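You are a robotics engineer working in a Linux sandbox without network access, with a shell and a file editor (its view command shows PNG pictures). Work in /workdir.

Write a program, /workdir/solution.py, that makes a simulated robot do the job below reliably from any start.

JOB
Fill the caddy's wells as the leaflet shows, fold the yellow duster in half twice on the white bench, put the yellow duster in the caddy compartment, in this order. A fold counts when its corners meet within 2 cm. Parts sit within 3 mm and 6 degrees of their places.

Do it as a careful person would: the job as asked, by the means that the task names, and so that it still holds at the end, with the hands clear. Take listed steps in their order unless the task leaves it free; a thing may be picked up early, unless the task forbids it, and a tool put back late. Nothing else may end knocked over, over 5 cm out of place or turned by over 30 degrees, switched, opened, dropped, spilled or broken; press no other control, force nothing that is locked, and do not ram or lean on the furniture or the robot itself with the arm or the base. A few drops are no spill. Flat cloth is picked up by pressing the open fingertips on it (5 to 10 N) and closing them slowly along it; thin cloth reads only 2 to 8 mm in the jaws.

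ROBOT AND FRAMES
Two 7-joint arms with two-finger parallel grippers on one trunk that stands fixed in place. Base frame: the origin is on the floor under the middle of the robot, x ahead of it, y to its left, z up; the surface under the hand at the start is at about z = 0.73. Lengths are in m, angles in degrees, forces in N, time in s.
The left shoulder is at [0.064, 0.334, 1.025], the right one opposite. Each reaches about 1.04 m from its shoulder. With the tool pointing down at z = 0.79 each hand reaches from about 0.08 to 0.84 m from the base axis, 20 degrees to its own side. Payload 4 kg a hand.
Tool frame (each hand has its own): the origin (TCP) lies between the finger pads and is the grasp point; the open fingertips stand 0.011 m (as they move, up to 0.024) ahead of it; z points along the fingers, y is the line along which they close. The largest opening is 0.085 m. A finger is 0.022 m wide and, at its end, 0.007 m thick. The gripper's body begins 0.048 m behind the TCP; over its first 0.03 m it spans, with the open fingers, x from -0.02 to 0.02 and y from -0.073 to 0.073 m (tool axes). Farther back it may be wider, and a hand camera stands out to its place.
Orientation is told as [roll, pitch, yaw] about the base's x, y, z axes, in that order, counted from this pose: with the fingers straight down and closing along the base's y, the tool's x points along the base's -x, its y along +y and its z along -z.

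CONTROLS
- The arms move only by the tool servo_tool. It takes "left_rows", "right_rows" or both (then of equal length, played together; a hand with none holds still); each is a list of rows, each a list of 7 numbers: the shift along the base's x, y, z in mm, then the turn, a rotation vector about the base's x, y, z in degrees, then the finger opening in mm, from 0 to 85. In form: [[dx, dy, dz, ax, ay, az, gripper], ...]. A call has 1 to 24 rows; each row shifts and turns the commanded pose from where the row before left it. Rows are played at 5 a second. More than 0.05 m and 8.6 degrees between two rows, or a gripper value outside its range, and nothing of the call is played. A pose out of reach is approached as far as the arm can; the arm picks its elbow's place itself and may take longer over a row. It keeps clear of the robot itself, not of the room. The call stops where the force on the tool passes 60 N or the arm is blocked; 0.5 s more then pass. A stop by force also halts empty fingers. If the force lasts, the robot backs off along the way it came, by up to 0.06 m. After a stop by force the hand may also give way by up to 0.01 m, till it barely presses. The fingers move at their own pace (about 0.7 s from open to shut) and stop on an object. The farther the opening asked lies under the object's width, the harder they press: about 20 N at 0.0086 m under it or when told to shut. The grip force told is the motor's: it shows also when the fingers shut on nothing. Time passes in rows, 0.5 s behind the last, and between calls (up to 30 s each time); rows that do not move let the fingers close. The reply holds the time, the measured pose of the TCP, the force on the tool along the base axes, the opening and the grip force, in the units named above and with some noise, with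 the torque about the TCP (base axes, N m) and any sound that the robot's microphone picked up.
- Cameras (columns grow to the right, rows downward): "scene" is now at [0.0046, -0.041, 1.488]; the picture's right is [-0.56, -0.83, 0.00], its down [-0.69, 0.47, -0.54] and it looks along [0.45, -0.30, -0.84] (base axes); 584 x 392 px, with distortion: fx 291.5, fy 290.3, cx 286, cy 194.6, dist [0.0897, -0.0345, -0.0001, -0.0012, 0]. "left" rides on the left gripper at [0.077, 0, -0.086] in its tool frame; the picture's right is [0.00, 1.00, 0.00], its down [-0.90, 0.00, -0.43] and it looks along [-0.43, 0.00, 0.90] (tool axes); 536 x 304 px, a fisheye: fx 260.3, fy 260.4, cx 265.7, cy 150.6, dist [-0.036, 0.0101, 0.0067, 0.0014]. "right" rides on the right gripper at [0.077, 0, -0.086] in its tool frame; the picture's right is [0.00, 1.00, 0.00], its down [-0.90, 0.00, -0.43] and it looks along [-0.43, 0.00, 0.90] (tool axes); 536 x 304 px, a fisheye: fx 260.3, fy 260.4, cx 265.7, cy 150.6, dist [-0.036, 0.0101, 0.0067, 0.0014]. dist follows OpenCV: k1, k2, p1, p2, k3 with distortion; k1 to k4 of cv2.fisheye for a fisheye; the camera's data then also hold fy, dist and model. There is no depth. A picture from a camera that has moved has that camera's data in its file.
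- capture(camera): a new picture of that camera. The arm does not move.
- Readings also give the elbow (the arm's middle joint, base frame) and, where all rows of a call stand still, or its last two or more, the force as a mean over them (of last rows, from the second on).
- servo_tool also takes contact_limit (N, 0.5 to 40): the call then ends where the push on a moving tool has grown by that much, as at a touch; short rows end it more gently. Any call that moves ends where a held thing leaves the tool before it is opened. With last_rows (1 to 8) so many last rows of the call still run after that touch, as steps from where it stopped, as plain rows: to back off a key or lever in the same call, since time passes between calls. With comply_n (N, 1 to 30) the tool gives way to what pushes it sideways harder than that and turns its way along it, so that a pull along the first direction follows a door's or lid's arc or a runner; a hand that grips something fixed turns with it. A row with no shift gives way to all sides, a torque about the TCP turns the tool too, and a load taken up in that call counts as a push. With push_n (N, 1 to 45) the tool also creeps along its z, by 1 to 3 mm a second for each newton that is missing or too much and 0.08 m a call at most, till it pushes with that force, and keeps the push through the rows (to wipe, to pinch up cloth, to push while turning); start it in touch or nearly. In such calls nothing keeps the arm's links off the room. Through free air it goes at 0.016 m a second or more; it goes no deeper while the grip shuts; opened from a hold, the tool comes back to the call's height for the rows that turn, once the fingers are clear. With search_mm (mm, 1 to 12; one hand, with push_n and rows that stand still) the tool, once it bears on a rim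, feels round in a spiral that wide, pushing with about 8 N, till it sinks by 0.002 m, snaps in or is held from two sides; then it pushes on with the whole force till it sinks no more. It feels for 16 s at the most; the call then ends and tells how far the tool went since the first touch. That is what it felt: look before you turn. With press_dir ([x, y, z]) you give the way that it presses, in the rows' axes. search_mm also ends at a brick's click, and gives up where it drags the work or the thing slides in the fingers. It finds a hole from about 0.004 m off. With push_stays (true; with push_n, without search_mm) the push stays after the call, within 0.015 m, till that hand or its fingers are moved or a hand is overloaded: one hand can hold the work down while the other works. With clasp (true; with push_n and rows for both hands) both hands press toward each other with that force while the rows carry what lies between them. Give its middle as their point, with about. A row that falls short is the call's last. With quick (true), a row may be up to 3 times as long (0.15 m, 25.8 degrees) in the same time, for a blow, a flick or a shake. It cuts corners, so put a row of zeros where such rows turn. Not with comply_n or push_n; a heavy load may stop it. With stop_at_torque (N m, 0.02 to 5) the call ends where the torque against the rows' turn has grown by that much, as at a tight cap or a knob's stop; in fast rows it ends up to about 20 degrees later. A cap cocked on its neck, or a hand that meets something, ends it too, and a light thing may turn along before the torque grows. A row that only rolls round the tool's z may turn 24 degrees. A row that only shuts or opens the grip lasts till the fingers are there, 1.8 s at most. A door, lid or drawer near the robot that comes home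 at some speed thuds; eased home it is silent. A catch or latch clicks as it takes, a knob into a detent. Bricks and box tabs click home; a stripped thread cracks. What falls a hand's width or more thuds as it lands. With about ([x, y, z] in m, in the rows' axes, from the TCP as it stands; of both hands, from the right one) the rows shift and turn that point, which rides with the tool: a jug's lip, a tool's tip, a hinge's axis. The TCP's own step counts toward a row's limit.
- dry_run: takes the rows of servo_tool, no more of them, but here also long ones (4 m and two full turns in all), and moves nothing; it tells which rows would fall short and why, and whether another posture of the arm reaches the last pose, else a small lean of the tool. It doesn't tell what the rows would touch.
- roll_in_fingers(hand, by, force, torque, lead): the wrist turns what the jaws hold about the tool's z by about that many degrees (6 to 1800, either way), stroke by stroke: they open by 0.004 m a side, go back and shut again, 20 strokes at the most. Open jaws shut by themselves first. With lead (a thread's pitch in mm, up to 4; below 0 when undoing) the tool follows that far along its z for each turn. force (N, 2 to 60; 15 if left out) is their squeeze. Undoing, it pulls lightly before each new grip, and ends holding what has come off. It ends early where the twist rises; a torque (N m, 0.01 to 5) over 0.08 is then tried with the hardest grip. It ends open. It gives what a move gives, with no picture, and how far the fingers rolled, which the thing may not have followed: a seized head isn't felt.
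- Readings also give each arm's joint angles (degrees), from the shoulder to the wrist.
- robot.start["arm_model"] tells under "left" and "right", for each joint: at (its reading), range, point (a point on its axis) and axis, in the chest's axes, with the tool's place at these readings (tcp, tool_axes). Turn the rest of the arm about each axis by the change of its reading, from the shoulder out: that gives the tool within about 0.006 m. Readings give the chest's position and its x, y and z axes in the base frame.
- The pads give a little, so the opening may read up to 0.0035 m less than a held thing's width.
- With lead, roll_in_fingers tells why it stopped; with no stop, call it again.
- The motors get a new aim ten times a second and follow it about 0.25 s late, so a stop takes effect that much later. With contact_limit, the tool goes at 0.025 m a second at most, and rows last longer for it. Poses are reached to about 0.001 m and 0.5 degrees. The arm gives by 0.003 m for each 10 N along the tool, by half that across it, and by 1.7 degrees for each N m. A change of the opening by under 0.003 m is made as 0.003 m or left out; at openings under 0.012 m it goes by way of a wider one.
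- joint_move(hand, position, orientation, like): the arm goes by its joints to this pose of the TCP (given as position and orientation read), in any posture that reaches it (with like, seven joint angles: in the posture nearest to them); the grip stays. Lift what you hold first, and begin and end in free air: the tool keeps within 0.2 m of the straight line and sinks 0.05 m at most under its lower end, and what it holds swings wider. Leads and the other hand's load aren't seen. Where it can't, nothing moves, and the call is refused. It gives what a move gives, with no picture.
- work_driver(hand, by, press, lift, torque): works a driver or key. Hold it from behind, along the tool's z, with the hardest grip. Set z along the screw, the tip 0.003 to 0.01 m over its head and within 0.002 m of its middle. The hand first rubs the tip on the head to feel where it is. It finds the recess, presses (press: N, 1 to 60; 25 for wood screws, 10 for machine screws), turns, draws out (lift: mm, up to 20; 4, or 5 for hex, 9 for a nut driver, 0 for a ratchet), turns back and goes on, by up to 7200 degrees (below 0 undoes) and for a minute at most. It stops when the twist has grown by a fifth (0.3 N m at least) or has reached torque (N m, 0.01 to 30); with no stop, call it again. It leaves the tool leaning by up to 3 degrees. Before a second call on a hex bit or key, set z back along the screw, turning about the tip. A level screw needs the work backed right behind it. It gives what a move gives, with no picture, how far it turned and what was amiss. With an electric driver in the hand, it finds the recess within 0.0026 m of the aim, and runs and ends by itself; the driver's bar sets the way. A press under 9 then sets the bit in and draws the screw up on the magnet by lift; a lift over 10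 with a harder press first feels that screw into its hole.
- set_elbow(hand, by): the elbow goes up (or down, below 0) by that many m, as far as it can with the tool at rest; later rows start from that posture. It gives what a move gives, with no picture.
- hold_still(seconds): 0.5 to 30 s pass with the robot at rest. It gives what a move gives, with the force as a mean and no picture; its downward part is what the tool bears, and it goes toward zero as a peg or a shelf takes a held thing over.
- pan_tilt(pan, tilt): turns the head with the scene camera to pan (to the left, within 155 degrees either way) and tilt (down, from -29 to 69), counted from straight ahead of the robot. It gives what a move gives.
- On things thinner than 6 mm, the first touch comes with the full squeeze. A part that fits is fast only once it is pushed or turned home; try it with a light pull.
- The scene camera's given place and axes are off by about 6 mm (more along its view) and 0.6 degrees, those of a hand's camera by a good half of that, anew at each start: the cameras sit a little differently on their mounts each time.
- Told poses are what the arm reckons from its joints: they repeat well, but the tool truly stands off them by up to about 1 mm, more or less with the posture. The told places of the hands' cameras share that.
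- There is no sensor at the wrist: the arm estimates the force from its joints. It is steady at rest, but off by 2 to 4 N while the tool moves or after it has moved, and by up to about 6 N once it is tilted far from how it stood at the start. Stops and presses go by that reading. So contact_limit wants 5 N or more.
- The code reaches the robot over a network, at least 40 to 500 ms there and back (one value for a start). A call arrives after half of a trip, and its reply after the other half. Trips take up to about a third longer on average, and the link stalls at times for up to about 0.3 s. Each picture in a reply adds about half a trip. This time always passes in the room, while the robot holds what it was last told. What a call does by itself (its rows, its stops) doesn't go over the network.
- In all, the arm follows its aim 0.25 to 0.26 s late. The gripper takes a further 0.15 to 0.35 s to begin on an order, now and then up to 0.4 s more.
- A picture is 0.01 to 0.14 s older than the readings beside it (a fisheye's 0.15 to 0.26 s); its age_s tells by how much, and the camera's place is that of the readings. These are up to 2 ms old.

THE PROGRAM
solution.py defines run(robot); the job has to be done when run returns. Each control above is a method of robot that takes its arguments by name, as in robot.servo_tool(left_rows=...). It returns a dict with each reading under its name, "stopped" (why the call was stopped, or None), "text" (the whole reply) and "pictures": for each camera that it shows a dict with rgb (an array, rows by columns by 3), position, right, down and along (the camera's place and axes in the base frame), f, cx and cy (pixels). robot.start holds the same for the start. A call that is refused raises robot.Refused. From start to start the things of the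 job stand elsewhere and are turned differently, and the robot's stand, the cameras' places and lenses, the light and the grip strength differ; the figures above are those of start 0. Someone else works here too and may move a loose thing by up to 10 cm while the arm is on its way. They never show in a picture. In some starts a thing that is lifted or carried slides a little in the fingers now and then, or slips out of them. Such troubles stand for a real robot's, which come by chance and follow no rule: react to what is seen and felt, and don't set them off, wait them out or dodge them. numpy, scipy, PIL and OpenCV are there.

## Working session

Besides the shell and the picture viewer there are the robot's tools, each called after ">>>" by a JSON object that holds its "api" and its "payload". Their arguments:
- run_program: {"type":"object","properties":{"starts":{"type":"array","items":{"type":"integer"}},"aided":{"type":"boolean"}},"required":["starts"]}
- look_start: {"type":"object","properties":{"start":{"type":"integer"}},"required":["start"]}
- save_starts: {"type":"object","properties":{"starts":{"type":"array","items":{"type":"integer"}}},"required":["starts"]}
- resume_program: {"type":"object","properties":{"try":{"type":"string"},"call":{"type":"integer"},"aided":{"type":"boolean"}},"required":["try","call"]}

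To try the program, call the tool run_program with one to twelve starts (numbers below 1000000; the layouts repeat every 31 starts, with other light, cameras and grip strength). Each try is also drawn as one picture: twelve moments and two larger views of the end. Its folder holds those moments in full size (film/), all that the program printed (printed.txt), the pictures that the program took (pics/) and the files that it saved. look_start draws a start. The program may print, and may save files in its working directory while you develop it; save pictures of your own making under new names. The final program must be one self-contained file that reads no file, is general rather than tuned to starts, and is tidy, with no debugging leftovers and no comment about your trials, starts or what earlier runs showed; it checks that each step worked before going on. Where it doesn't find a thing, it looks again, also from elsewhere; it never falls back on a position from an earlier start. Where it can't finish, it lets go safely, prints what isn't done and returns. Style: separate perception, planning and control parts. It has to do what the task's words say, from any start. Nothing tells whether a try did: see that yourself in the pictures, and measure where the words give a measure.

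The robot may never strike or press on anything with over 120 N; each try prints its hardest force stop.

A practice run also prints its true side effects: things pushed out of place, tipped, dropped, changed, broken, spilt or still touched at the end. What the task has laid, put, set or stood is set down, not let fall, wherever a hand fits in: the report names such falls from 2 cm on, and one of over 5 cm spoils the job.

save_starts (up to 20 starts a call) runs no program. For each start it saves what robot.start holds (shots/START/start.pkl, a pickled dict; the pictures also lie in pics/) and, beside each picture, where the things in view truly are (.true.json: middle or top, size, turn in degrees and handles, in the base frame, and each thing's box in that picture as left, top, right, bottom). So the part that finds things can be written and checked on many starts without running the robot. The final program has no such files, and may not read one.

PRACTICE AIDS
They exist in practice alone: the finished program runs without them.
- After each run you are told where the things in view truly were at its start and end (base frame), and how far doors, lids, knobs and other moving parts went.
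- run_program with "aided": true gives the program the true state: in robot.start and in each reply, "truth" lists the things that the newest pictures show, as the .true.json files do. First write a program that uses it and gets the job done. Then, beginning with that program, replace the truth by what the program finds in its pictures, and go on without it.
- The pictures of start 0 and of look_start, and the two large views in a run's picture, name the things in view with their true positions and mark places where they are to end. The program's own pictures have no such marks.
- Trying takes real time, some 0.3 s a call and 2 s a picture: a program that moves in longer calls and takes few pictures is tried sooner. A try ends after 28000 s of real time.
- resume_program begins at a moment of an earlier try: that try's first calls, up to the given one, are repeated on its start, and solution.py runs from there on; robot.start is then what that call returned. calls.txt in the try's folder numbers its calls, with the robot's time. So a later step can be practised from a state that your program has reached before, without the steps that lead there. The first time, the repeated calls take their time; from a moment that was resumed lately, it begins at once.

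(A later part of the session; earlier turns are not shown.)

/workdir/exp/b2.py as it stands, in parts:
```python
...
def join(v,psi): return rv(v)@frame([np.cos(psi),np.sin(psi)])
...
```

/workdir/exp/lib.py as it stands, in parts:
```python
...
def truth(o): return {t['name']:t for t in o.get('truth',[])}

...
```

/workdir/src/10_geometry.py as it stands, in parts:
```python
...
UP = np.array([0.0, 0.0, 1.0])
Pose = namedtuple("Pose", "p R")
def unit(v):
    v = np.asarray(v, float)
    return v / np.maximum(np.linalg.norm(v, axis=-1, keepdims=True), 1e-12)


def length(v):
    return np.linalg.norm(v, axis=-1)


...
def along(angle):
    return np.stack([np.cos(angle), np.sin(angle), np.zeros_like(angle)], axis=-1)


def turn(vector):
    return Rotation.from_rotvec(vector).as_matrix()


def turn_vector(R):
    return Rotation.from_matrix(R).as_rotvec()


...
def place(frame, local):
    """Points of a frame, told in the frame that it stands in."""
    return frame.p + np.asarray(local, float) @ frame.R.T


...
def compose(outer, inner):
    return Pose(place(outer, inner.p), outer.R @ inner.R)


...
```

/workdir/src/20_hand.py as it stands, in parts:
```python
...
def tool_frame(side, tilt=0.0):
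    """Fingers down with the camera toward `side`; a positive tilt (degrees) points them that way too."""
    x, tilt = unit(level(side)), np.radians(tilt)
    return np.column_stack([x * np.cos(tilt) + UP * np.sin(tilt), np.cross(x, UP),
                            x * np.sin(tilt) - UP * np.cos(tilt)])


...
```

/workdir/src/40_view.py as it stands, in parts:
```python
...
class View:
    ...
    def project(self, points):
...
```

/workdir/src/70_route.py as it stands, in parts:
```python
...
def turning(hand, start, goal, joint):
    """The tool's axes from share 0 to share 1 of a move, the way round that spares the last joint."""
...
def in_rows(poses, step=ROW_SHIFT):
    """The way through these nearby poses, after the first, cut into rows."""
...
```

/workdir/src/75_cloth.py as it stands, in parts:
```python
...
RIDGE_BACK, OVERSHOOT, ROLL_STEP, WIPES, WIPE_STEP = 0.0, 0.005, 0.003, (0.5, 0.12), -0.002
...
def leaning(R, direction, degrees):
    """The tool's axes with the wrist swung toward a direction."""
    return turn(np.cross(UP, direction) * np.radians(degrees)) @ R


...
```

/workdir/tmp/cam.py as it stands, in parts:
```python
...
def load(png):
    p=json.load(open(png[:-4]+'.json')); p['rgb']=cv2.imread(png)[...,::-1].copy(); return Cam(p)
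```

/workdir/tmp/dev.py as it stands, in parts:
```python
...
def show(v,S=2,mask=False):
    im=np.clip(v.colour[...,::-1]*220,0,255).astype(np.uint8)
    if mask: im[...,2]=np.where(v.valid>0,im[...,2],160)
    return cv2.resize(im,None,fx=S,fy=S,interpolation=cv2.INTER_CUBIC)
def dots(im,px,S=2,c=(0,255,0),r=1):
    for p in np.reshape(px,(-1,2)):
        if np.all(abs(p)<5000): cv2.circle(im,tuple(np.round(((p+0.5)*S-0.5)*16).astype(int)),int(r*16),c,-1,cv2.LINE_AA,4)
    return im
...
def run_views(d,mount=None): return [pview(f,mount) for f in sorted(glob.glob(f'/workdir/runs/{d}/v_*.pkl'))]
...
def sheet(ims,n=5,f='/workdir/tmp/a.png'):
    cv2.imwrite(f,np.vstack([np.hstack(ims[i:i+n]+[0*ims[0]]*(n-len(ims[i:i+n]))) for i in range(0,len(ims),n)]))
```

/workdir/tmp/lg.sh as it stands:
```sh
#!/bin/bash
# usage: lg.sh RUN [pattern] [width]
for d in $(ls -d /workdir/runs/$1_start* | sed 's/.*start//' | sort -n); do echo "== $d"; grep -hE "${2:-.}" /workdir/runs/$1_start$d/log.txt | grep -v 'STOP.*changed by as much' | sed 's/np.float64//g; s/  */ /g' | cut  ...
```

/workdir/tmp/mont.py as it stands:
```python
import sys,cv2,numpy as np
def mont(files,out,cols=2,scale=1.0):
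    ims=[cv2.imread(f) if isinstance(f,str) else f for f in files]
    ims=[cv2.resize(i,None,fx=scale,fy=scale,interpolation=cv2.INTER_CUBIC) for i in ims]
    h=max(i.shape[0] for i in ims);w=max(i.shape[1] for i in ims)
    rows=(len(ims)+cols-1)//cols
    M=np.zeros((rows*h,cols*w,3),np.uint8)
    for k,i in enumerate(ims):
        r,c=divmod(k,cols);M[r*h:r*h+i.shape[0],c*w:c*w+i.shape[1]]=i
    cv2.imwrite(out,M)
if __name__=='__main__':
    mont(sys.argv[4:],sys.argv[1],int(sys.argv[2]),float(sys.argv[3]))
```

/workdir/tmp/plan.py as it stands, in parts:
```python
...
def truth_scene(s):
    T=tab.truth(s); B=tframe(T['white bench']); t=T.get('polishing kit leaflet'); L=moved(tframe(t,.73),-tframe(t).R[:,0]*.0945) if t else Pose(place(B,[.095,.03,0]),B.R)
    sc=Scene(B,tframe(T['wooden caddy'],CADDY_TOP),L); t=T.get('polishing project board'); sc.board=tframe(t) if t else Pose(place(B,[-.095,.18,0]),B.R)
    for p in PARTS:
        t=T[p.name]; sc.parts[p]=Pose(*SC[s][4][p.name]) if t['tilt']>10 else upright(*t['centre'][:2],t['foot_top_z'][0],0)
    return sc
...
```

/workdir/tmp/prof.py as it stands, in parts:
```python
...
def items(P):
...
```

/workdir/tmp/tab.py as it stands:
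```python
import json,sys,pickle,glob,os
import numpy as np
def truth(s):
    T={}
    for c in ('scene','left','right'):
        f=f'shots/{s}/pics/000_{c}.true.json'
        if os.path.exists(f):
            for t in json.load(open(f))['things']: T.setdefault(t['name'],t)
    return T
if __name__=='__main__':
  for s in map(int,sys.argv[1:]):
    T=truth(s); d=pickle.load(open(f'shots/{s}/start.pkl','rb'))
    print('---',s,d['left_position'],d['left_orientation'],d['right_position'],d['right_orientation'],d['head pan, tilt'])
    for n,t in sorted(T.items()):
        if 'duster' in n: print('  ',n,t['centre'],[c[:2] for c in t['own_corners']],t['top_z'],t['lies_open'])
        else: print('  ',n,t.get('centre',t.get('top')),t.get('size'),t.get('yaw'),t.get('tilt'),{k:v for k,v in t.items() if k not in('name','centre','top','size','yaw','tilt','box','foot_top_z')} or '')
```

```bash
cd /workdir && tmp/lg.sh 029 "REL (pinched3|hang|end)|STOW|HOVER" 140 | grep -B1 -A3 -E "pinched3" | head -60; cat tmp/cv.py; for s in 24 29; do grep -E "FLANK|REL (pin|fold)|FIRM|SETB" runs/029_start$s/log.txt | cut -c1-130; done; python3 tmp/cv.py 029 stow 4 0 9 13 6
```

```text
 282.4 HOVER [(0, array([0.1, 1.5, 1.7]))]
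 301.0 REL pinched3 (-265 18 2) (-267 25 2) (-258 19 4) (-258 13 1) max 15 top 32 
 303.2 STOW 8 (-2 -1000)
 316.2 REL hang3 (-222 337 20) (-223 344 21) (-220 344 32) (-211 329 22) max 20 top 147 
 331.4 REL end (-223 241 16) (-223 243 17) (-220 233 20) (-216 239 16) max 11 top 35 
--
 241.4 HOVER [(0, array([-1.1, -1.6, -0.2]))]
 255.7 REL pinched3 (-262 13 1) (-259 18 3) (-255 4 4) (-252 12 1) max 15 top 31 
 258.2 STOW 8 (1 -1000)
 271.9 REL hang3 (-167 222 17) (-147 286 44) (-210 359 27) (-214 335 1) max 143 top 133 
 289.1 REL end (-173 223 17) (-146 287 21) (-216 237 16) (-197 262 18) max 86 top 55 
--
 188.7 HOVER [(0, array([1.8, 1. , 1. ]))]
 204.9 REL pinched3 (-256 -31 1) (-255 -34 4) (-252 -48 5) (-248 -35 1) max 18 top 25 
 207.0 STOW 17 (998 -70)
 222.5 REL hang3 (-352 164 16) (-357 189 19) (-366 186 42) (-303 166 15) max 71 top 139 
 235.9 REL end (-240 152 16) (-239 181 18) (-222 178 19) (-238 162 16) max 32 top 40 
--
 244.3 HOVER [(-6, array([-1.7, 0.3, 0.4]))]
 264.1 REL pinched3 (-253 23 2) (-253 18 3) (-255 0 4) (-250 15 1) max 23 top 36 
 266.4 STOW 3 (-4 -1000)
 279.6 REL hang3 (-224 336 6) (-246 343 37) (-238 365 55) (-207 327 5) max 70 top 142 
 295.6 REL end (-224 256 16) (-246 229 16) (-240 216 17) (-211 253 16) max 47 top 44 
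--
 245.9 HOVER [(0, array([-2.2, 1.6, -0.9]))]
 269.6 REL pinched3 (-247 -23 2) (-241 -28 3) (-235 -35 4) (-242 -27 1) max 18 top 34 
 272.0 STOW 2 (38 -999)
 285.8 REL hang3 (-190 319 16) (-170 317 29) (-170 336 42) (-170 301 10) max 47 top 142 
 302.4 REL end (-187 211 16) (-168 201 18) (-164 194 19) (-168 221 17) max 29 top 44 
--
 219.2 HOVER [(0, array([ 1.1, 0.8, -0.6]))]
 240.6 REL pinched3 (-273 4 1) (-267 6 5) (-260 -10 5) (-263 3 1) max 19 top 30 
 242.9 STOW 5 (142 -990)
 255.7 REL hang3 (-262 322 7) (-255 337 24) (-252 339 42) (-245 320 1) max 46 top 143 
 271.1 REL end (-253 233 17) (-240 221 20) (-236 205 21) (-242 239 16) max 35 top 42 
from plan import *
# usage: cv.py RUN first_by n  starts...: crops of the duster in each view from fold_again on
run=sys.argv[1]; by=sys.argv[2].split(','); n=int(sys.argv[3]); ims=[]; S=float(os.environ.get('S',1)); r=int(os.environ.get('R',125))
for s in sys.argv[4:]:
    V=[v for v in run_views(f'{run}_start{s}') if any(b in v.by for b in by) and 'yellow duster' in v.truth][-n:]; row=[]
    for v in V:
        t=v.truth['yellow duster']; c=np.array(t['own_corners']); p=np.array(t['centre'])
        im=show(v,2); dots(im,v.project(c),2,(255,0,0),2); x,y=np.clip(v.project(p[None])[0],[r,r],[536-r,304-r]).astype(int)*2
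        im=cv2.resize(im[y-2*r:y+2*r,x-2*r:x+2*r],None,fx=S/2,fy=S/2,interpolation=cv2.INTER_AREA); cv2.putText(im,s+' '+v.tag[:5]+' '+v.by[1],(3,12),0,0.45,(0,0,255),1); row.append(im)
    ims+=row+[0*row[0]]*(n-len(row))
sheet(ims,n)
 100.8 FIRM [1.7, 1.9]
 101.9 FLANKS [102.5 117.  109.  102. ]
 101.9 REL pinched (-232 -49 1) (-207 -298 1) (7 -284 1) (-7 -35 1) max 335 top 15 [119, 106, 109, 105]
 140.4 FIRM [1.7, 2.4]
 141.5 FLANKS [101. 108. 110. 102.]
 141.5 REL pinched (-230 -47 1) (-211 -297 1) (5 -278 1) (-18 -30 1) max 329 top 15 [108, 104, 111, 105]
 170.2 REL fold1 (-247 -30 1) (-266 -280 2) (-262 -291 1) (-251 -43 1) max 261 top 15 gap 13
 197.2 FIRM [1.9]
 197.2 REL pinched2 (-248 -25 1) (-252 -275 1) (-250 -279 1) (-250 -35 1) max 255 top 25 
 197.2 SETBACK only one layer was pinched
 117.9 FIRM [1.6, 1.9]
 119.2 FLANKS [ 96.  116.5 110.  101.5]
 119.2 REL pinched (-199 -42 1) (-232 -290 1) (-19 -323 1) (17 -76 1) max 334 top 17 [118, 101, 111, 104]
 160.3 FIRM [1.9, 2.4]
 161.6 FLANKS [ 85.  109.5 109.5 103. ]
 161.6 REL pinched (-187 -40 1) (-234 -285 1) (-19 -319 1) (9 -71 1) max 326 top 16 [110, 88, 112, 106]
 198.5 FIRM [2.9, 1.9]
 199.8 FLANKS [105.5 101.5 109.  101. ]
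 199.8 REL pinched (-197 -42 1) (-236 -288 1) (-21 -315 1) (11 -68 1) max 332 top 16 [101, 109, 112, 104]
 230.7 REL fold1 (-254 -50 1) (-266 -300 2) (-263 -298 1) (-252 -49 1) max 251 top 12 gap 3
 261.6 FIRM [2.9]
 261.6 REL pinched2 (-250 -48 1) (-251 -296 1) (-249 -286 1) (-248 -47 1) max 249 top 29 
 261.6 SETBACK only one layer was pinched
```

View /workdir/tmp/a.png

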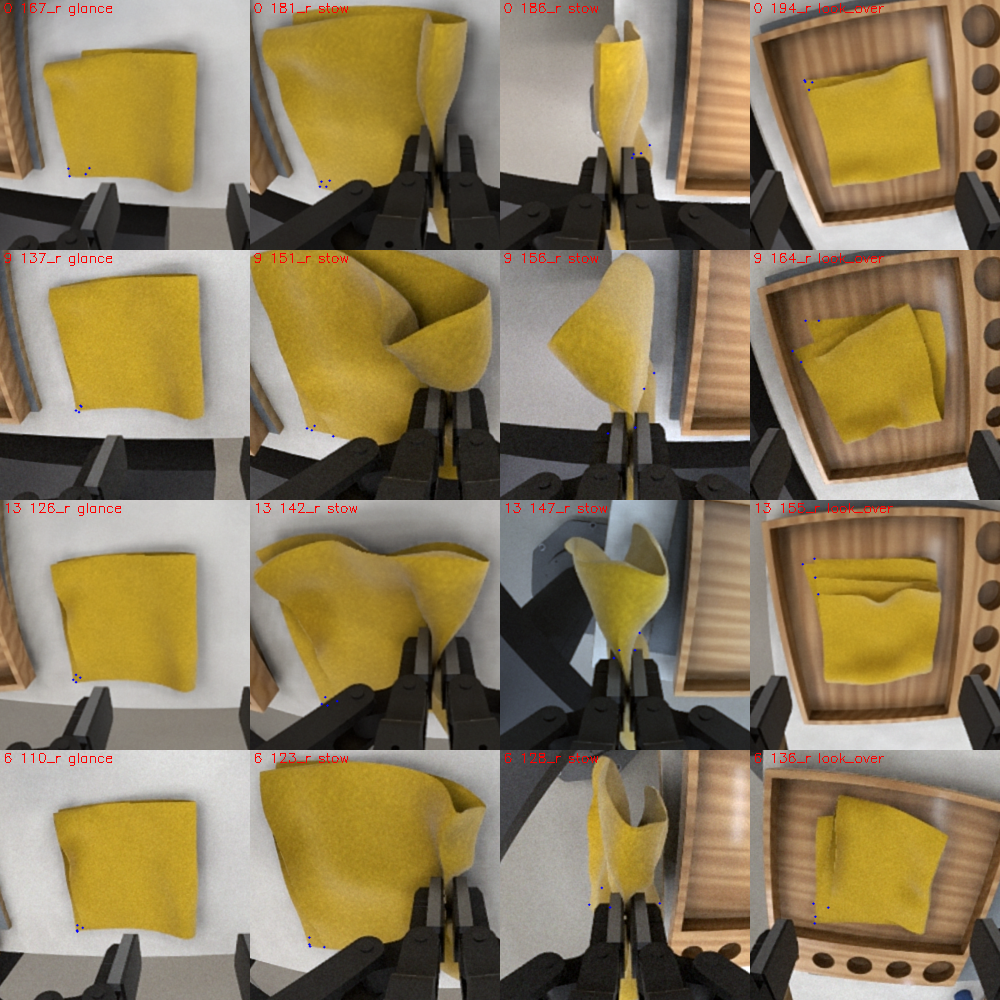

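```bash
cd /workdir
cat tmp/dev.py tmp/plan.py | head -70; python3 - <<'P'
import json,glob,numpy as np
for s in range(31):
    T={}
    for f in glob.glob(f'/workdir/shots/{s}/pics/*.true.json'):
        j=json.load(open(f)); j=j if isinstance(j,list) else j.get('things',j)
        for t in j: T[t['name']]=t
    b=T['white bench']; a=np.radians(b['yaw']+90); R=np.array([[np.cos(a),-np.sin(a)],[np.sin(a),np.cos(a)]]); p=np.array(b['top'][:2])
    if s<12: print(s,b['top'],b['yaw'],'near-right',(p+R@[-.3,-.365]).round(2),'near-left',(p+R@[-.3,.365]).round(2),'far-right',(p+R@[.3,-.365]).round(2))
    if s in(0,2): print([ (k,t.get('centre',t.get('top'))) for k,t in T.items()])
P
python3 - <<'P'
from PIL import Image
ims=[Image.open(f'/workdir/shots/{s}/pics/000_scene.png') for s in (0,2)]
import glob
f=sorted(glob.glob('/workdir/runs/029_start3/film/*'))
print(f[:20])
im=Image.new('RGB',(1168,392))
for k,i in enumerate(ims): im.paste(i,(584*k,0))
im.save('/workdir/tmp/a.png')
P
```

```text
import sys,glob,json,pickle,os
sys.path.insert(0,'/workdir/tmp')
from mont import mont
import tab
for _f in sorted(glob.glob('/workdir/src/*.py')): exec(compile(open(_f).read(),_f,'exec'))
np.set_printoptions(precision=4,suppress=True,linewidth=200)
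CAM_IN_TOOL=Pose(np.array([0.077,0,-0.086]),np.array([[0,1,0],[-0.9028,0,-0.43],[-0.43,0,0.9028]]).T)
def loadv(png,opening=0.085,mount=(0,)*6):
    p=json.load(open(png[:-4]+'.json')); p['rgb']=cv2.imread(png)[...,::-1].copy()
    v=View(p)
    if 'scene' in png: return v
    return View(p,compose(v.told,inverse(CAM_IN_TOOL)),opening,mount)
def show(v,S=2,mask=False):
    im=np.clip(v.colour[...,::-1]*220,0,255).astype(np.uint8)
    if mask: im[...,2]=np.where(v.valid>0,im[...,2],160)
    return cv2.resize(im,None,fx=S,fy=S,interpolation=cv2.INTER_CUBIC)
def dots(im,px,S=2,c=(0,255,0),r=1):
    for p in np.reshape(px,(-1,2)):
        if np.all(abs(p)<5000): cv2.circle(im,tuple(np.round(((p+0.5)*S-0.5)*16).astype(int)),int(r*16),c,-1,cv2.LINE_AA,4)
    return im
def start_views(s):
    d=pickle.load(open(f'/workdir/shots/{s}/start.pkl','rb')); V={'scene':View(d['pictures']['scene'])}
    for h in HANDS:
        V[h]=View(d['pictures'][h],Pose(np.array(d[h+'_position']),Rotation.from_euler('xyz',d[h+'_orientation'],degrees=True).as_matrix()@np.diag([-1.,1,-1])),0.085)
    return V
def tframe(t,z=None):
    p=t.get('centre',t.get('top')); return upright(p[0],p[1],p[2] if z is None else z,np.radians(t['yaw']+90))
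def pview(f,mount=None):
    d=pickle.load(open(f,'rb')); m=mount if mount is not None else d['mount']
    v=View(d['pic']) if d['tool'] is None else View(d['pic'],Pose(*d['tool']),d['opening'],m)
    v.tag=os.path.basename(f)[2:-4]; v.truth={t['name']:t for t in d['truth'] or []}; v.by=d['by']; v.time=d['time']; return v
def run_views(d,mount=None): return [pview(f,mount) for f in sorted(glob.glob(f'/workdir/runs/{d}/v_*.pkl'))]
def starts_of(n): return sorted(int(x.split('start')[1]) for x in glob.glob(f'/workdir/runs/{n}_start*'))
def crop(v,p,r=45,S=4,pts=None,tag=None):
    c=v.project(np.array(p)[None])[0]; im=show(v,S)
    for k,q in enumerate(pts or []):
        if len(q): dots(im,v.project(q),S,[(0,255,0),(0,0,255),(255,0,0),(0,255,255)][k%4],0.8)
    x,y=((c+0.5)*S).astype(int); B=r*S+2000; im=cv2.copyMakeBorder(im,B,B,B,B,0); im=im[y+B-r*S:y+B+r*S,x+B-r*S:x+B+r*S].copy(); cv2.putText(im,tag or v.tag,(5,15),0,0.5,(0,0,255),1); return im
def sheet(ims,n=5,f='/workdir/tmp/a.png'):
    cv2.imwrite(f,np.vstack([np.hstack(ims[i:i+n]+[0*ims[0]]*(n-len(ims[i:i+n]))) for i in range(0,len(ims),n)]))
from dev import *
import time
SC=pickle.load(open('tmp/sc23.pkl','rb'))
def truth_scene(s):
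    T=tab.truth(s); B=tframe(T['white bench']); t=T.get('polishing kit leaflet'); L=moved(tframe(t,.73),-tframe(t).R[:,0]*.0945) if t else Pose(place(B,[.095,.03,0]),B.R)
    sc=Scene(B,tframe(T['wooden caddy'],CADDY_TOP),L); t=T.get('polishing project board'); sc.board=tframe(t) if t else Pose(place(B,[-.095,.18,0]),B.R)
    for p in PARTS:
        t=T[p.name]; sc.parts[p]=Pose(*SC[s][4][p.name]) if t['tilt']>10 else upright(*t['centre'][:2],t['foot_top_z'][0],0)
    return sc
if __name__=='__main__':
  for s in (map(int,sys.argv[1:]) if sys.argv[1:] else range(31)):
    sc=truth_scene(s); rolls={h:0 for h in HANDS}; hc={h:0 for h in HANDS}; o=[]; t0=time.time()
    for k,p in enumerate(PARTS):
        for n in range(6):
            R=next_transfers(sc,p,rolls,hc)
            if not R: o.append('NONE'); break
            t=R[0]; hold=hold_of(t.pick,sc.parts[t.part]); o.append('%s%s%s %.1f t%d/%d'%(t.part.name[0],'C' if t.well is None else 'W',t.hand[0],t.cost,round(np.degrees(np.arcsin(t.pick.R[2,0]))),round(hold_tilt(hold))))
            hc={h:1.5*(h!=t.hand) for h in HANDS}; rolls[t.hand]=wrist_roll(t.hand,t.put); sc.parts[t.part]=compose(t.put,hold)
            if t.well is not None: break
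        sc.filled.append(p); sc.parts[p]=sc.seat(k)
    print(s,' | '.join(o),round(time.time()-t0,1))
0 [0.497, -0.377, 0.73] -90.0 near-right [ 0.2  -0.74] near-left [ 0.2  -0.01] far-right [ 0.8  -0.74]
[('wooden caddy', [0.359, -0.197, 0.752]), ('green wax pot', [0.449, -0.031, 0.752]), ('orange polish bottle', [0.666, -0.066, 0.768]), ('blue polish bottle', [0.438, -0.352, 0.768]), ('white swab tube', [0.556, -0.043, 0.764]), ('red buffing brush', [0.605, -0.049, 0.766]), ('yellow duster', [0.426, -0.558, 0.73]), ('white bench', [0.497, -0.377, 0.73]), ('caddy compartment', [0.333, -0.197, 0.745]), ('polishing project board', [0.402, -0.197, 0.734]), ('polishing kit leaflet', [0.686, -0.347, 0.863]), ('primer can', [0.717, -0.677, 0.809])]
1 [0.497, -0.377, 0.73] -90.0 near-right [ 0.2  -0.74] near-left [ 0.2  -0.01] far-right [ 0.8  -0.74]
2 [0.653, 0.049, 0.73] -45.0 near-right [ 0.7  -0.42] near-left [0.18 0.09] far-right [1.12 0.  ]
[('wooden caddy', [0.429, 0.079, 0.752]), ('green wax pot', [0.595, 0.13, 0.761]), ('orange polish bottle', [0.691, 0.091, 0.769]), ('blue polish bottle', [0.387, 0.252, 0.768]), ('white swab tube', [0.528, 0.381, 0.764]), ('red buffing brush', [0.641, 0.055, 0.766]), ('yellow duster', [0.687, -0.095, 0.73]), ('white bench', [0.653, 0.049, 0.73]), ('caddy compartment', [0.41, 0.061, 0.745]), ('polishing project board', [0.459, 0.11, 0.734]), ('polishing kit leaflet', [0.766, 0.204, 0.863]), ('door lever', [0.503, 0.66, 1.021])]
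3 [0.724, 0.12, 0.73] -45.0 near-right [ 0.77 -0.35] near-left [0.25 0.17] far-right [1.19 0.07]
4 [0.653, 0.049, 0.73] -45.0 near-right [ 0.7  -0.42] near-left [0.18 0.09] far-right [1.12 0.  ]
5 [0.689, 0.014, 0.73] -45.0 near-right [ 0.73 -0.46] near-left [0.22 0.06] far-right [ 1.16 -0.03]
6 [0.653, 0.049, 0.73] -45.0 near-right [ 0.7  -0.42] near-left [0.18 0.09] far-right [1.12 0.  ]
7 [0.689, 0.014, 0.73] -45.0 near-right [ 0.73 -0.46] near-left [0.22 0.06] far-right [ 1.16 -0.03]
8 [0.653, 0.049, 0.73] -45.0 near-right [ 0.7  -0.42] near-left [0.18 0.09] far-right [1.12 0.  ]
9 [0.497, -0.327, 0.73] -90.0 near-right [ 0.2  -0.69] near-left [0.2  0.04] far-right [ 0.8  -0.69]
10 [0.689, 0.085, 0.73] -45.0 near-right [ 0.73 -0.39] near-left [0.22 0.13] far-right [1.16 0.04]
11 [0.689, 0.014, 0.73] -45.0 near-right [ 0.73 -0.46] near-left [0.22 0.06] far-right [ 1.16 -0.03]
['/workdir/runs/029_start3/film/00_0s.png', '/workdir/runs/029_start3/film/01_18s.png', '/workdir/runs/029_start3/film/02_36s.png', '/workdir/runs/029_start3/film/03_58s.png', '/workdir/runs/029_start3/film/04_76s.png', '/workdir/runs/029_start3/film/05_95s.png', '/workdir/runs/029_start3/film/06_116s.png', '/workdir/runs/029_start3/film/07_144s.png', '/workdir/runs/029_start3/film/08_172s.png', '/workdir/runs/029_start3/film/09_214s.png', '/workdir/runs/029_start3/film/10_254s.png', '/workdir/runs/029_start3/film/11_290s.png']
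```

View /workdir/tmp/a.png

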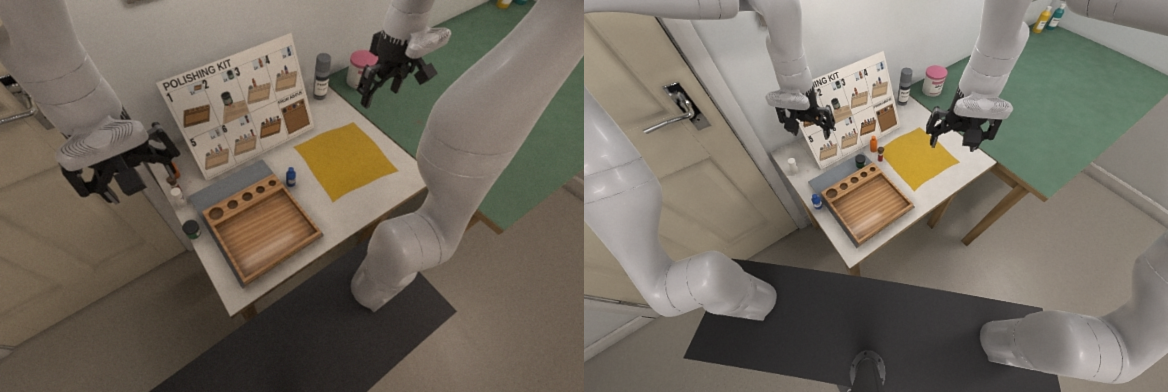

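```bash
cd /workdir && python3 tmp/cv.py 029 take_edge,fold_again 9 0 >/dev/null; cat > tmp/cv2_.py <<'E'
from plan import *
run=sys.argv[1]; ims=[]; r=125
for s in sys.argv[2:]:
    V=run_views(f'{run}_start{s}'); k=[i for i,v in enumerate(V) if 'fold_again' in v.by and v.by[1]=='rel'][0]
    for v in V[k-1:k+1]:
        im=show(v,2); c=np.array(v.truth['yellow duster']['own_corners']); dots(im,v.project(c),2,(255,0,0),2)
        x,y=(536,340) ; im=cv2.resize(im[y-240:y+240,x-240:x+240],None,fx=0.52,fy=0.52,interpolation=cv2.INTER_AREA); cv2.putText(im,s+' '+v.tag[:5],(3,12),0,0.45,(0,0,255),1); ims.append(im)
sheet(ims,6)
E
python3 tmp/cv2_.py 029 0 3 9 6 10 13 1 2 5 17 24 29; for s in 0 3 9 6 10 13 1 2 5 17 24 29; do echo -n "$s: "; grep -B6 "REL pinched2" runs/029_start$s/log.txt | grep HOVER | cut -c8-; done
```

```text
0: HOVER [(0, array([1.3, 0.7, 2.3]))]
3: HOVER [(4, array([-0.7, -0.9,  1. ]))]
9: HOVER [(0, array([-1.1,  0.9,  1.2]))]
6: HOVER [(0, array([1. , 1.1, 0.7]))]
10: HOVER [(0, array([-0.5,  0.7, -1.6]))]
13: HOVER [(0, array([ 1.6,  0.6, -0.6]))]
1: HOVER [(0, array([ 1.1, -0.6, -0.8]))]
2: HOVER [(0, array([ 0.5, -0.9,  1.7]))]
5: HOVER [(9, array([ 0. , -1.8, -0.5]))]
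17: HOVER [(0, array([1.8, 0.8, 0.4]))]
24: HOVER [(0, array([ 0.9,  0.8, -0.9]))]
29: HOVER [(0, array([ 0.6,  0.8, -1.4]))]Traceback (most recent call last):
  File "/workdir/tmp/cv2_.py", line 4, in <module>
    V=run_views(f'{run}_start{s}'); k=[i for i,v in enumerate(V) if 'fold_again' in v.by and v.by[1]=='rel'][0]
                                      ~~~~~~~~~~~~~~~~~~~~~~~~~~~~~~~~~~~~~~~~~~~~~~~~~~~~~~~~~~~~~~~~~~~~~~^^^
IndexError: list index out of range
```

View /workdir/tmp/a.png

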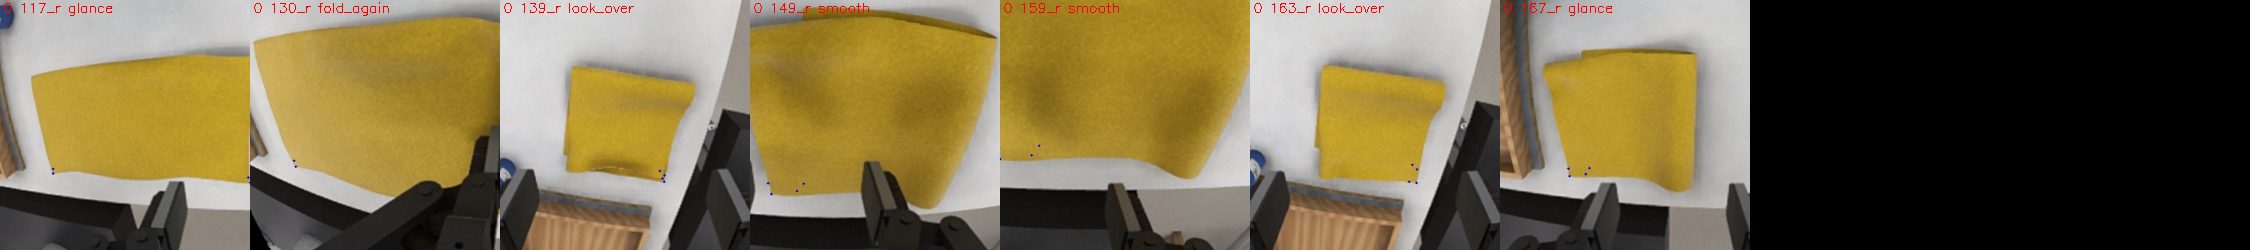

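```bash
cd /workdir && sed -i "s/if 'fold_again' in v.by and v.by\[1\]=='rel'\]/if v.by[:2]==['rel','fold_again']]/" tmp/cv2_.py && sed -i 's/x,y=(536,340) ; im=cv2.resize(im\[y-240:y+240,x-240:x+240\],None,fx=0.52,fy=0.52/im=cv2.resize(im[60:560,236:836],None,fx=0.42,fy=0.42/' tmp/cv2_.py && python3 tmp/cv2_.py 029 0 3 9 6 10 13 1 2 5 17 24 29
```

```text
(no output)
```

View /workdir/tmp/a.png

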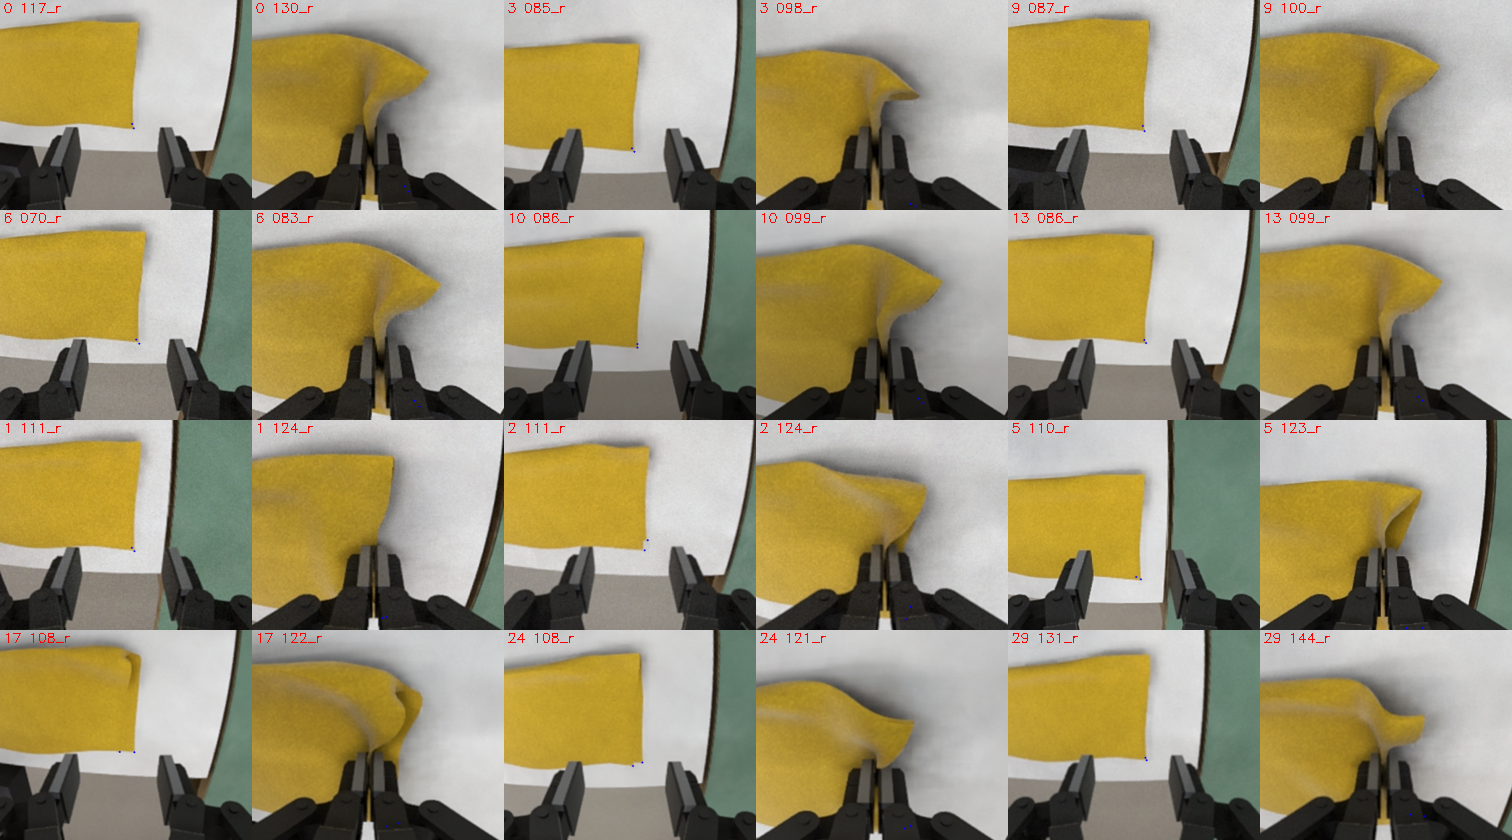

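```bash
cd /workdir && python3 - <<'P'
import pickle
d=pickle.load(open('shots/0/start.pkl','rb'))
m=d['arm_model']['right']
print(m if not isinstance(m,dict) else '\n'.join(f'{k}: {v}' for k,v in m.items()))
P
cat src/70_route.py
```

```text
at: [-16.24, 9.88, 24.0, 99.69, -4.29, 71.3, -138.7]
range: [[-175.0, 175.0], [-126.0, 126.0], [-175.0, 175.0], [2.0, 145.0], [-175.0, 175.0], [-117.0, 117.0], [-175.0, 175.0]]
point: [[0.06, -0.33, -0.1284], [0.0585, -0.3352, 0.0], [0.0914, -0.3514, 0.2073], [0.1301, -0.3566, 0.4141], [0.2826, -0.482, 0.3468], [0.3581, -0.548, 0.3129], [0.3584, -0.5478, 0.1454]]
axis: [[0.0, 0.0, 1.0], [0.2796, 0.9601, 0.0], [-0.1648, 0.048, -0.9852], [0.6401, 0.7651, -0.0698], [-0.712, 0.6249, 0.3204], [0.6599, 0.7514, 0.001], [-0.0009, -0.0006, 1.0]]
slides: [False, False, False, False, False, False, False]
tcp: [0.3585, -0.5477, 0.0034]
tool_axes: [[-1.0, -0.0001, -0.0009], [-0.0001, 1.0, 0.0006], [0.0009, 0.0006, -1.0]]
# --------------------------------------------------------------------------------------
# Planning: free space and routes
# --------------------------------------------------------------------------------------

ROW_SHIFT, ROW_TURN = 0.04, np.radians(8)
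TRAVEL_MARGIN = 0.012


class Terrain:
    """How high everything on and around the bench stands, with a margin beside and over each thing."""

    def __init__(self, scene, margin, headroom, without=None):
        self.grid = Grid(scene.bench, (-0.5, 0.35), (-0.5, 0.5), 0.002)
        self.margin = margin
        self.height = scene.ground(self.grid.points, margin) + headroom
        x, y, _ = np.moveaxis(local_to(scene.leaflet, self.grid.points), -1, 0)
        slope = BENCH_TOP + (x + margin + 0.004) / np.tan(LEAFLET_LEAN)
        self._raise((y < LEAFLET_WIDTH / 2 + margin + 0.004), np.minimum(slope, BENCH_TOP + LEAFLET_HEIGHT))
        self._raise(self.grid.local[..., 0] > BENCH_DEPTH / 2 - 0.02 - margin, 3.0)
        for part, pose in scene.parts.items():
            if part is not without:
                self._add_part(part, pose)
        if scene.missing():
            self._raise(True, CADDY_FLOOR + max(map(height_of, PARTS)) + headroom)

    def _raise(self, where, height):
        self.height = np.maximum(self.height, np.where(where, height, 0.0))

    def _add_part(self, part, pose):
        points = place(pose, part_skin(part, 0.0015))
        tops = np.zeros(self.grid.shape, np.float32)
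        np.maximum.at(tops, self.grid.cells(points), points[:, 2] + self.margin)
        size = 2 * max(round(self.margin / self.grid.cell), 1) + 1
        self._raise(True, cv2.dilate(tops, cv2.getStructuringElement(cv2.MORPH_ELLIPSE, (size, size))))

    def lift(self, pose, skin):
        """How far these points of a tool at this pose must rise to be clear; below 0 if they are."""
        points = place(pose, skin)
        return float(np.max(self.height[self.grid.cells(points)] - points[:, 2]))


def turning(hand, start, goal, joint):
    """The tool's axes from share 0 to share 1 of a move, the way round that spares the last joint."""
    (swing, twist), (end_swing, end_twist) = swing_and_twist(start.R), swing_and_twist(goal.R)
    roll = joint + wrap(wrist_roll(hand, start) - joint)
    bearing = wrap(heading(shoulder_to_wrist(hand, goal)) - heading(shoulder_to_wrist(hand, start)))
    by = wrist_roll(hand, goal) - roll + bearing
    if abs(wrap(by)) < 0.4:
        by = wrap(by)
    return (lambda share: turn(swing + (end_swing - swing) * share) @ tool_frame(along(twist + by * share)),
            np.hypot(length(end_swing - swing), by))


def in_rows(poses, step=ROW_SHIFT):
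    """The way through these nearby poses, after the first, cut into rows."""
    rows = []
    for a, b in zip(poses, poses[1:]):
        by = turn_vector(b.R @ a.R.T)
        count = int(max(length(b.p - a.p) / step, length(by) / ROW_TURN) / 1.04) + 1
        rows += [Pose(a.p + (b.p - a.p) * share, turn(by * share) @ a.R) for share in np.arange(1, count + 1) / count]
    return rows


def route(terrain, hand, start, goal, skin, joint):
    """Up, across and down from start to goal, as low and as directly as the terrain allows."""
    axes, angle = turning(hand, start, goal, joint)
    inward = -terrain.grid.frame.R[:, 0]
    aside = np.cross(UP, unit(level(goal.p - start.p) + 1e-6))
    middle = (start.p + goal.p) / 2
    options = []
    for via in [middle, middle + 0.07 * aside, middle - 0.07 * aside, middle + 0.2 * inward,
                start.p + 0.12 * inward, goal.p + 0.12 * inward, start.p + 0.25 * inward, goal.p + 0.25 * inward]:
        marks = np.cumsum([0.0, length(via - start.p) + 1e-6, length(goal.p - via) + 1e-6])
        count = int(max(marks[2] / ROW_SHIFT, angle / ROW_TURN)) + 1
        shares = np.linspace(0, 1, 2 * count + 1)
        points = np.column_stack([np.interp(shares * marks[2], marks, xs) for xs in zip(start.p, via, goal.p)])
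        poses = [leaned_into_reach(hand, point, axes(share)) for point, share in zip(points, shares)]
        lifts = ndimage.maximum_filter1d([max(terrain.lift(pose, skin), 0.0) for pose in poses], 5)
        options.append((0.01 * count + 0.2 * marks[2] + 4 * lifts.max(), lifts[::2], poses[::2]))
        if lifts.max() <= max(lifts[0], lifts[-1]) < 0.1:
            break
    _, lifts, poses = min(options, key=lambda option: option[0])
    if lifts.max() > 0.35:
        return None
    across = [leaned_into_reach(hand, pose.p + UP * lift, pose.R) for pose, lift in zip(poses, lifts)]
    rise = [start] + [moved(start, UP * lifts[0])] * (2 if lifts[0] > 0.002 else 0)
    fall = [moved(goal, UP * lifts[-1])] * (2 if lifts[-1] > 0.002 else 0) + [goal]
    return in_rows(rise + across[1:-1] + fall)


def parking(hand, bench):
    """A pose out to the hand's own side, well away from the wall behind the bench."""
    side = 1 if hand == "left" else -1
    for bearing in np.radians(np.arange(70, -30, -10)) * side:
        point = level(SHOULDER[hand] + 0.33 * along(bearing), 1.0)
        if local_to(bench, point)[0] < 0.06:
            break
    return Pose(point, tool_frame(along(bearing - side * 1.4)))
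```

```bash
cd /workdir && cat > tmp/ik.py <<'E'
from plan import *
M=pickle.load(open('shots/0/start.pkl','rb'))['arm_model']['right']
Q0=np.radians(M['at']); RG=np.radians(M['range']); PT=np.array(M['point'])+[0,0,1.025]; AX=unit(np.array(M['axis'])); TCP=Pose(np.array(M['tcp'])+[0,0,1.025],np.array(M['tool_axes']).T)
def fk(q):
    F=Pose(np.zeros(3),np.eye(3)); pts=[];axs=[]
    for k in range(7):
        pts.append(place(F,PT[k])); axs.append(F.R@AX[k]); R=turn(AX[k]*(q[k]-Q0[k])); F=compose(F,Pose(PT[k]-R@PT[k],R))
    return compose(F,TCP),np.array(pts),np.array(axs)
def ik(q,goal,n=30):
    for _ in range(n):
        T,p,a=fk(q); e=np.r_[goal.p-T.p,0.3*turn_vector(goal.R@T.R.T)]
        if length(e)<1e-4: break
        J=np.vstack([np.cross(a,T.p-p).T,0.3*a.T]); q=np.clip(q+J.T@np.linalg.solve(J@J.T+1e-4*np.eye(6),e),RG[:,0],RG[:,1])
    return q,length(e)
def faces_R(bench,yaw,pitch,side):
    f=bench.R@along(np.radians(yaw)); return leaning(tool_frame(side*np.cross(UP,f)),f,90-pitch)
if __name__=='__main__':
  for s in (0,9,2,3,5):
    B=truth_scene(s).bench
    for y in (-0.15,-0.06):
      for pitch in (15,30):
        o=[]
        for yaw in (0,20,40):
          for side in (1,-1):
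            g=place(B,[-0.325,y,0.01]); R=faces_R(B,yaw,pitch,side); top=Pose(g+UP*0.13,tool_frame(R[:,0]))
            q=Q0.copy(); ax,_=turning('right',TCP,top,Q0[6])
            for t in np.linspace(0,1,15): q,e=ik(q,Pose(TCP.p+(top.p-TCP.p)*t,ax(t)))
            for P in in_rows([top,Pose(g,R)]): q,e=ik(q,P)
            mg=np.degrees(np.minimum(q-RG[:,0],RG[:,1]-q)); o.append('%d%s %s j%d:%d'%(yaw,'L' if side>0 else 'R','ok' if e<1e-3 else 'NO',mg.argmin()+1,mg.min()))
        print(s,y,pitch,' | '.join(o))
E
python3 tmp/ik.py
```

```text
0 -0.15 15 0L ok j6:37 | 0R ok j6:39 | 20L ok j4:39 | 20R ok j4:38 | 40L ok j7:0 | 40R ok j4:27
0 -0.15 30 0L ok j4:38 | 0R ok j4:37 | 20L ok j4:28 | 20R ok j4:28 | 40L ok j7:0 | 40R ok j4:17
0 -0.06 15 0L ok j6:40 | 0R ok j6:40 | 20L ok j4:37 | 20R ok j4:37 | 40L ok j4:30 | 40R ok j4:30
0 -0.06 30 0L ok j4:31 | 0R ok j4:31 | 20L ok j4:26 | 20R ok j4:26 | 40L ok j4:19 | 40R ok j4:19
9 -0.15 15 0L ok j6:39 | 0R ok j6:40 | 20L ok j4:37 | 20R ok j4:37 | 40L ok j7:0 | 40R ok j4:28
9 -0.15 30 0L ok j4:34 | 0R ok j4:33 | 20L ok j4:26 | 20R ok j4:26 | 40L ok j7:0 | 40R ok j4:18
9 -0.06 15 0L ok j6:40 | 0R ok j6:40 | 20L ok j4:37 | 20R ok j4:38 | 40L ok j4:33 | 40R ok j4:33
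9 -0.06 30 0L ok j4:30 | 0R ok j4:30 | 20L ok j4:26 | 20R ok j4:26 | 40L ok j4:21 | 40R ok j4:21
2 -0.15 15 0L NO j4:0 | 0R NO j4:0 | 20L NO j6:0 | 20R ok j6:1 | 40L NO j7:0 | 40R ok j6:23
2 -0.15 30 0L NO j6:0 | 0R ok j6:0 | 20L ok j6:11 | 20R ok j6:18 | 40L NO j7:0 | 40R ok j6:36
2 -0.06 15 0L NO j4:0 | 0R NO j4:0 | 20L NO j6:0 | 20R ok j6:1 | 40L NO j2:0 | 40R ok j6:19
2 -0.06 30 0L ok j6:3 | 0R ok j6:6 | 20L ok j6:12 | 20R ok j6:19 | 40L NO j7:0 | 40R ok j6:33
3 -0.15 15 0L NO j4:0 | 0R NO j4:0 | 20L NO j4:0 | 20R NO j4:0 | 40L NO j6:0 | 40R ok j6:0
3 -0.15 30 0L NO j4:0 | 0R NO j4:0 | 20L NO j4:0 | 20R NO j4:0 | 40L NO j7:0 | 40R ok j6:18
3 -0.06 15 0L NO j4:0 | 0R NO j4:0 | 20L NO j4:0 | 20R NO j4:0 | 40L NO j6:0 | 40R NO j6:0
3 -0.06 30 0L NO j4:0 | 0R NO j4:0 | 20L NO j4:0 | 20R NO j4:0 | 40L NO j6:0 | 40R ok j6:15
5 -0.15 15 0L NO j4:0 | 0R NO j4:0 | 20L NO j6:0 | 20R NO j6:0 | 40L NO j7:0 | 40R ok j6:24
5 -0.15 30 0L NO j4:0 | 0R NO j6:0 | 20L ok j6:9 | 20R ok j6:17 | 40L NO j7:0 | 40R ok j6:37
5 -0.06 15 0L NO j4:0 | 0R NO j4:0 | 20L NO j6:0 | 20R ok j6:1 | 40L NO j7:0 | 40R ok j6:21
5 -0.06 30 0L ok j6:0 | 0R ok j6:3 | 20L ok j6:11 | 20R ok j6:18 | 40L NO j7:0 | 40R ok j6:35
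```

```bash
cd /workdir && sed -i 's/np.cross(UP,f)),f,90-pitch)/np.cross(UP,f)),-f,90-pitch)/; s/for yaw in (0,20,40)/for yaw in (-20,0,20,40)/' tmp/ik.py && python3 tmp/ik.py
```

```text
0 -0.15 15 -20L NO j1:0 | -20R ok j4:7 | 0L NO j1:0 | 0R ok j4:17 | 20L ok j7:0 | 20R ok j4:28 | 40L ok j6:33 | 40R ok j6:38
0 -0.15 30 -20L NO j4:0 | -20R NO j4:0 | 0L ok j7:0 | 0R ok j4:7 | 20L ok j7:0 | 20R ok j4:18 | 40L ok j4:29 | 40R ok j4:29
0 -0.06 15 -20L NO j3:0 | -20R ok j4:3 | 0L ok j7:0 | 0R ok j3:1 | 20L NO j1:0 | 20R ok j4:16 | 40L ok j7:0 | 40R ok j4:24
0 -0.06 30 -20L NO j3:0 | -20R NO j4:0 | 0L NO j4:0 | 0R NO j4:0 | 20L ok j7:0 | 20R ok j4:5 | 40L ok j7:0 | 40R ok j4:13
9 -0.15 15 -20L NO j1:0 | -20R ok j4:4 | 0L NO j1:0 | 0R ok j4:12 | 20L NO j1:0 | 20R ok j4:21 | 40L ok j4:31 | 40R ok j4:31
9 -0.15 30 -20L NO j4:0 | -20R NO j4:0 | 0L ok j7:0 | 0R ok j4:1 | 20L ok j7:0 | 20R ok j4:11 | 40L ok j4:20 | 40R ok j4:20
9 -0.06 15 -20L ok j2:0 | -20R ok j2:0 | 0L ok j7:0 | 0R ok j4:6 | 20L ok j7:0 | 20R ok j4:11 | 40L ok j7:0 | 40R ok j4:17
9 -0.06 30 -20L NO j4:0 | -20R NO j4:0 | 0L NO j4:0 | 0R NO j4:0 | 20L NO j4:0 | 20R NO j4:0 | 40L ok j7:0 | 40R ok j4:5
2 -0.15 15 -20L ok j4:9 | -20R ok j4:10 | 0L ok j4:24 | 0R ok j2:17 | 20L ok j7:0 | 20R ok j2:25 | 40L ok j6:40 | 40R ok j2:34
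2 -0.15 30 -20L ok j4:4 | -20R ok j4:5 | 0L ok j4:18 | 0R ok j4:19 | 20L ok j7:12 | 20R ok j4:35 | 40L ok j4:53 | 40R ok j2:45
2 -0.06 15 -20L ok j6:0 | -20R ok j6:0 | 0L ok j4:10 | 0R ok j4:11 | 20L ok j2:11 | 20R ok j2:20 | 40L ok j6:39 | 40R ok j2:30
2 -0.06 30 -20L NO j4:0 | -20R NO j4:0 | 0L ok j4:4 | 0R ok j4:5 | 20L ok j4:20 | 20R ok j4:20 | 40L ok j4:35 | 40R ok j4:36
3 -0.15 15 -20L ok j6:10 | -20R ok j4:17 | 0L ok j4:29 | 0R ok j2:22 | 20L ok j7:8 | 20R ok j2:21 | 40L ok j6:34 | 40R ok j2:29
3 -0.15 30 -20L ok j4:14 | -20R ok j4:15 | 0L ok j4:26 | 0R ok j4:26 | 20L ok j7:25 | 20R ok j2:38 | 40L ok j6:45 | 40R ok j2:41
3 -0.06 15 -20L NO j6:0 | -20R ok j6:0 | 0L ok j4:17 | 0R ok j4:18 | 20L ok j2:8 | 20R ok j2:17 | 40L ok j6:32 | 40R ok j2:25
3 -0.06 30 -20L ok j4:5 | -20R ok j4:5 | 0L ok j4:13 | 0R ok j4:14 | 20L ok j4:28 | 20R ok j4:28 | 40L ok j6:43 | 40R ok j2:40
5 -0.15 15 -20L ok j4:16 | -20R ok j4:17 | 0L ok j2:11 | 0R ok j2:17 | 20L ok j7:0 | 20R ok j2:28 | 40L ok j6:37 | 40R ok j2:34
5 -0.15 30 -20L ok j4:12 | -20R ok j4:13 | 0L ok j4:27 | 0R ok j4:27 | 20L ok j7:6 | 20R ok j2:42 | 40L ok j6:49 | 40R ok j2:45
5 -0.06 15 -20L ok j6:0 | -20R ok j4:5 | 0L ok j4:18 | 0R ok j4:18 | 20L ok j7:3 | 20R ok j2:23 | 40L ok j6:41 | 40R ok j2:33
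5 -0.06 30 -20L NO j4:0 | -20R ok j4:0 | 0L ok j4:12 | 0R ok j4:12 | 20L ok j7:18 | 20R ok j4:28 | 40L ok j4:45 | 40R ok j2:45
```

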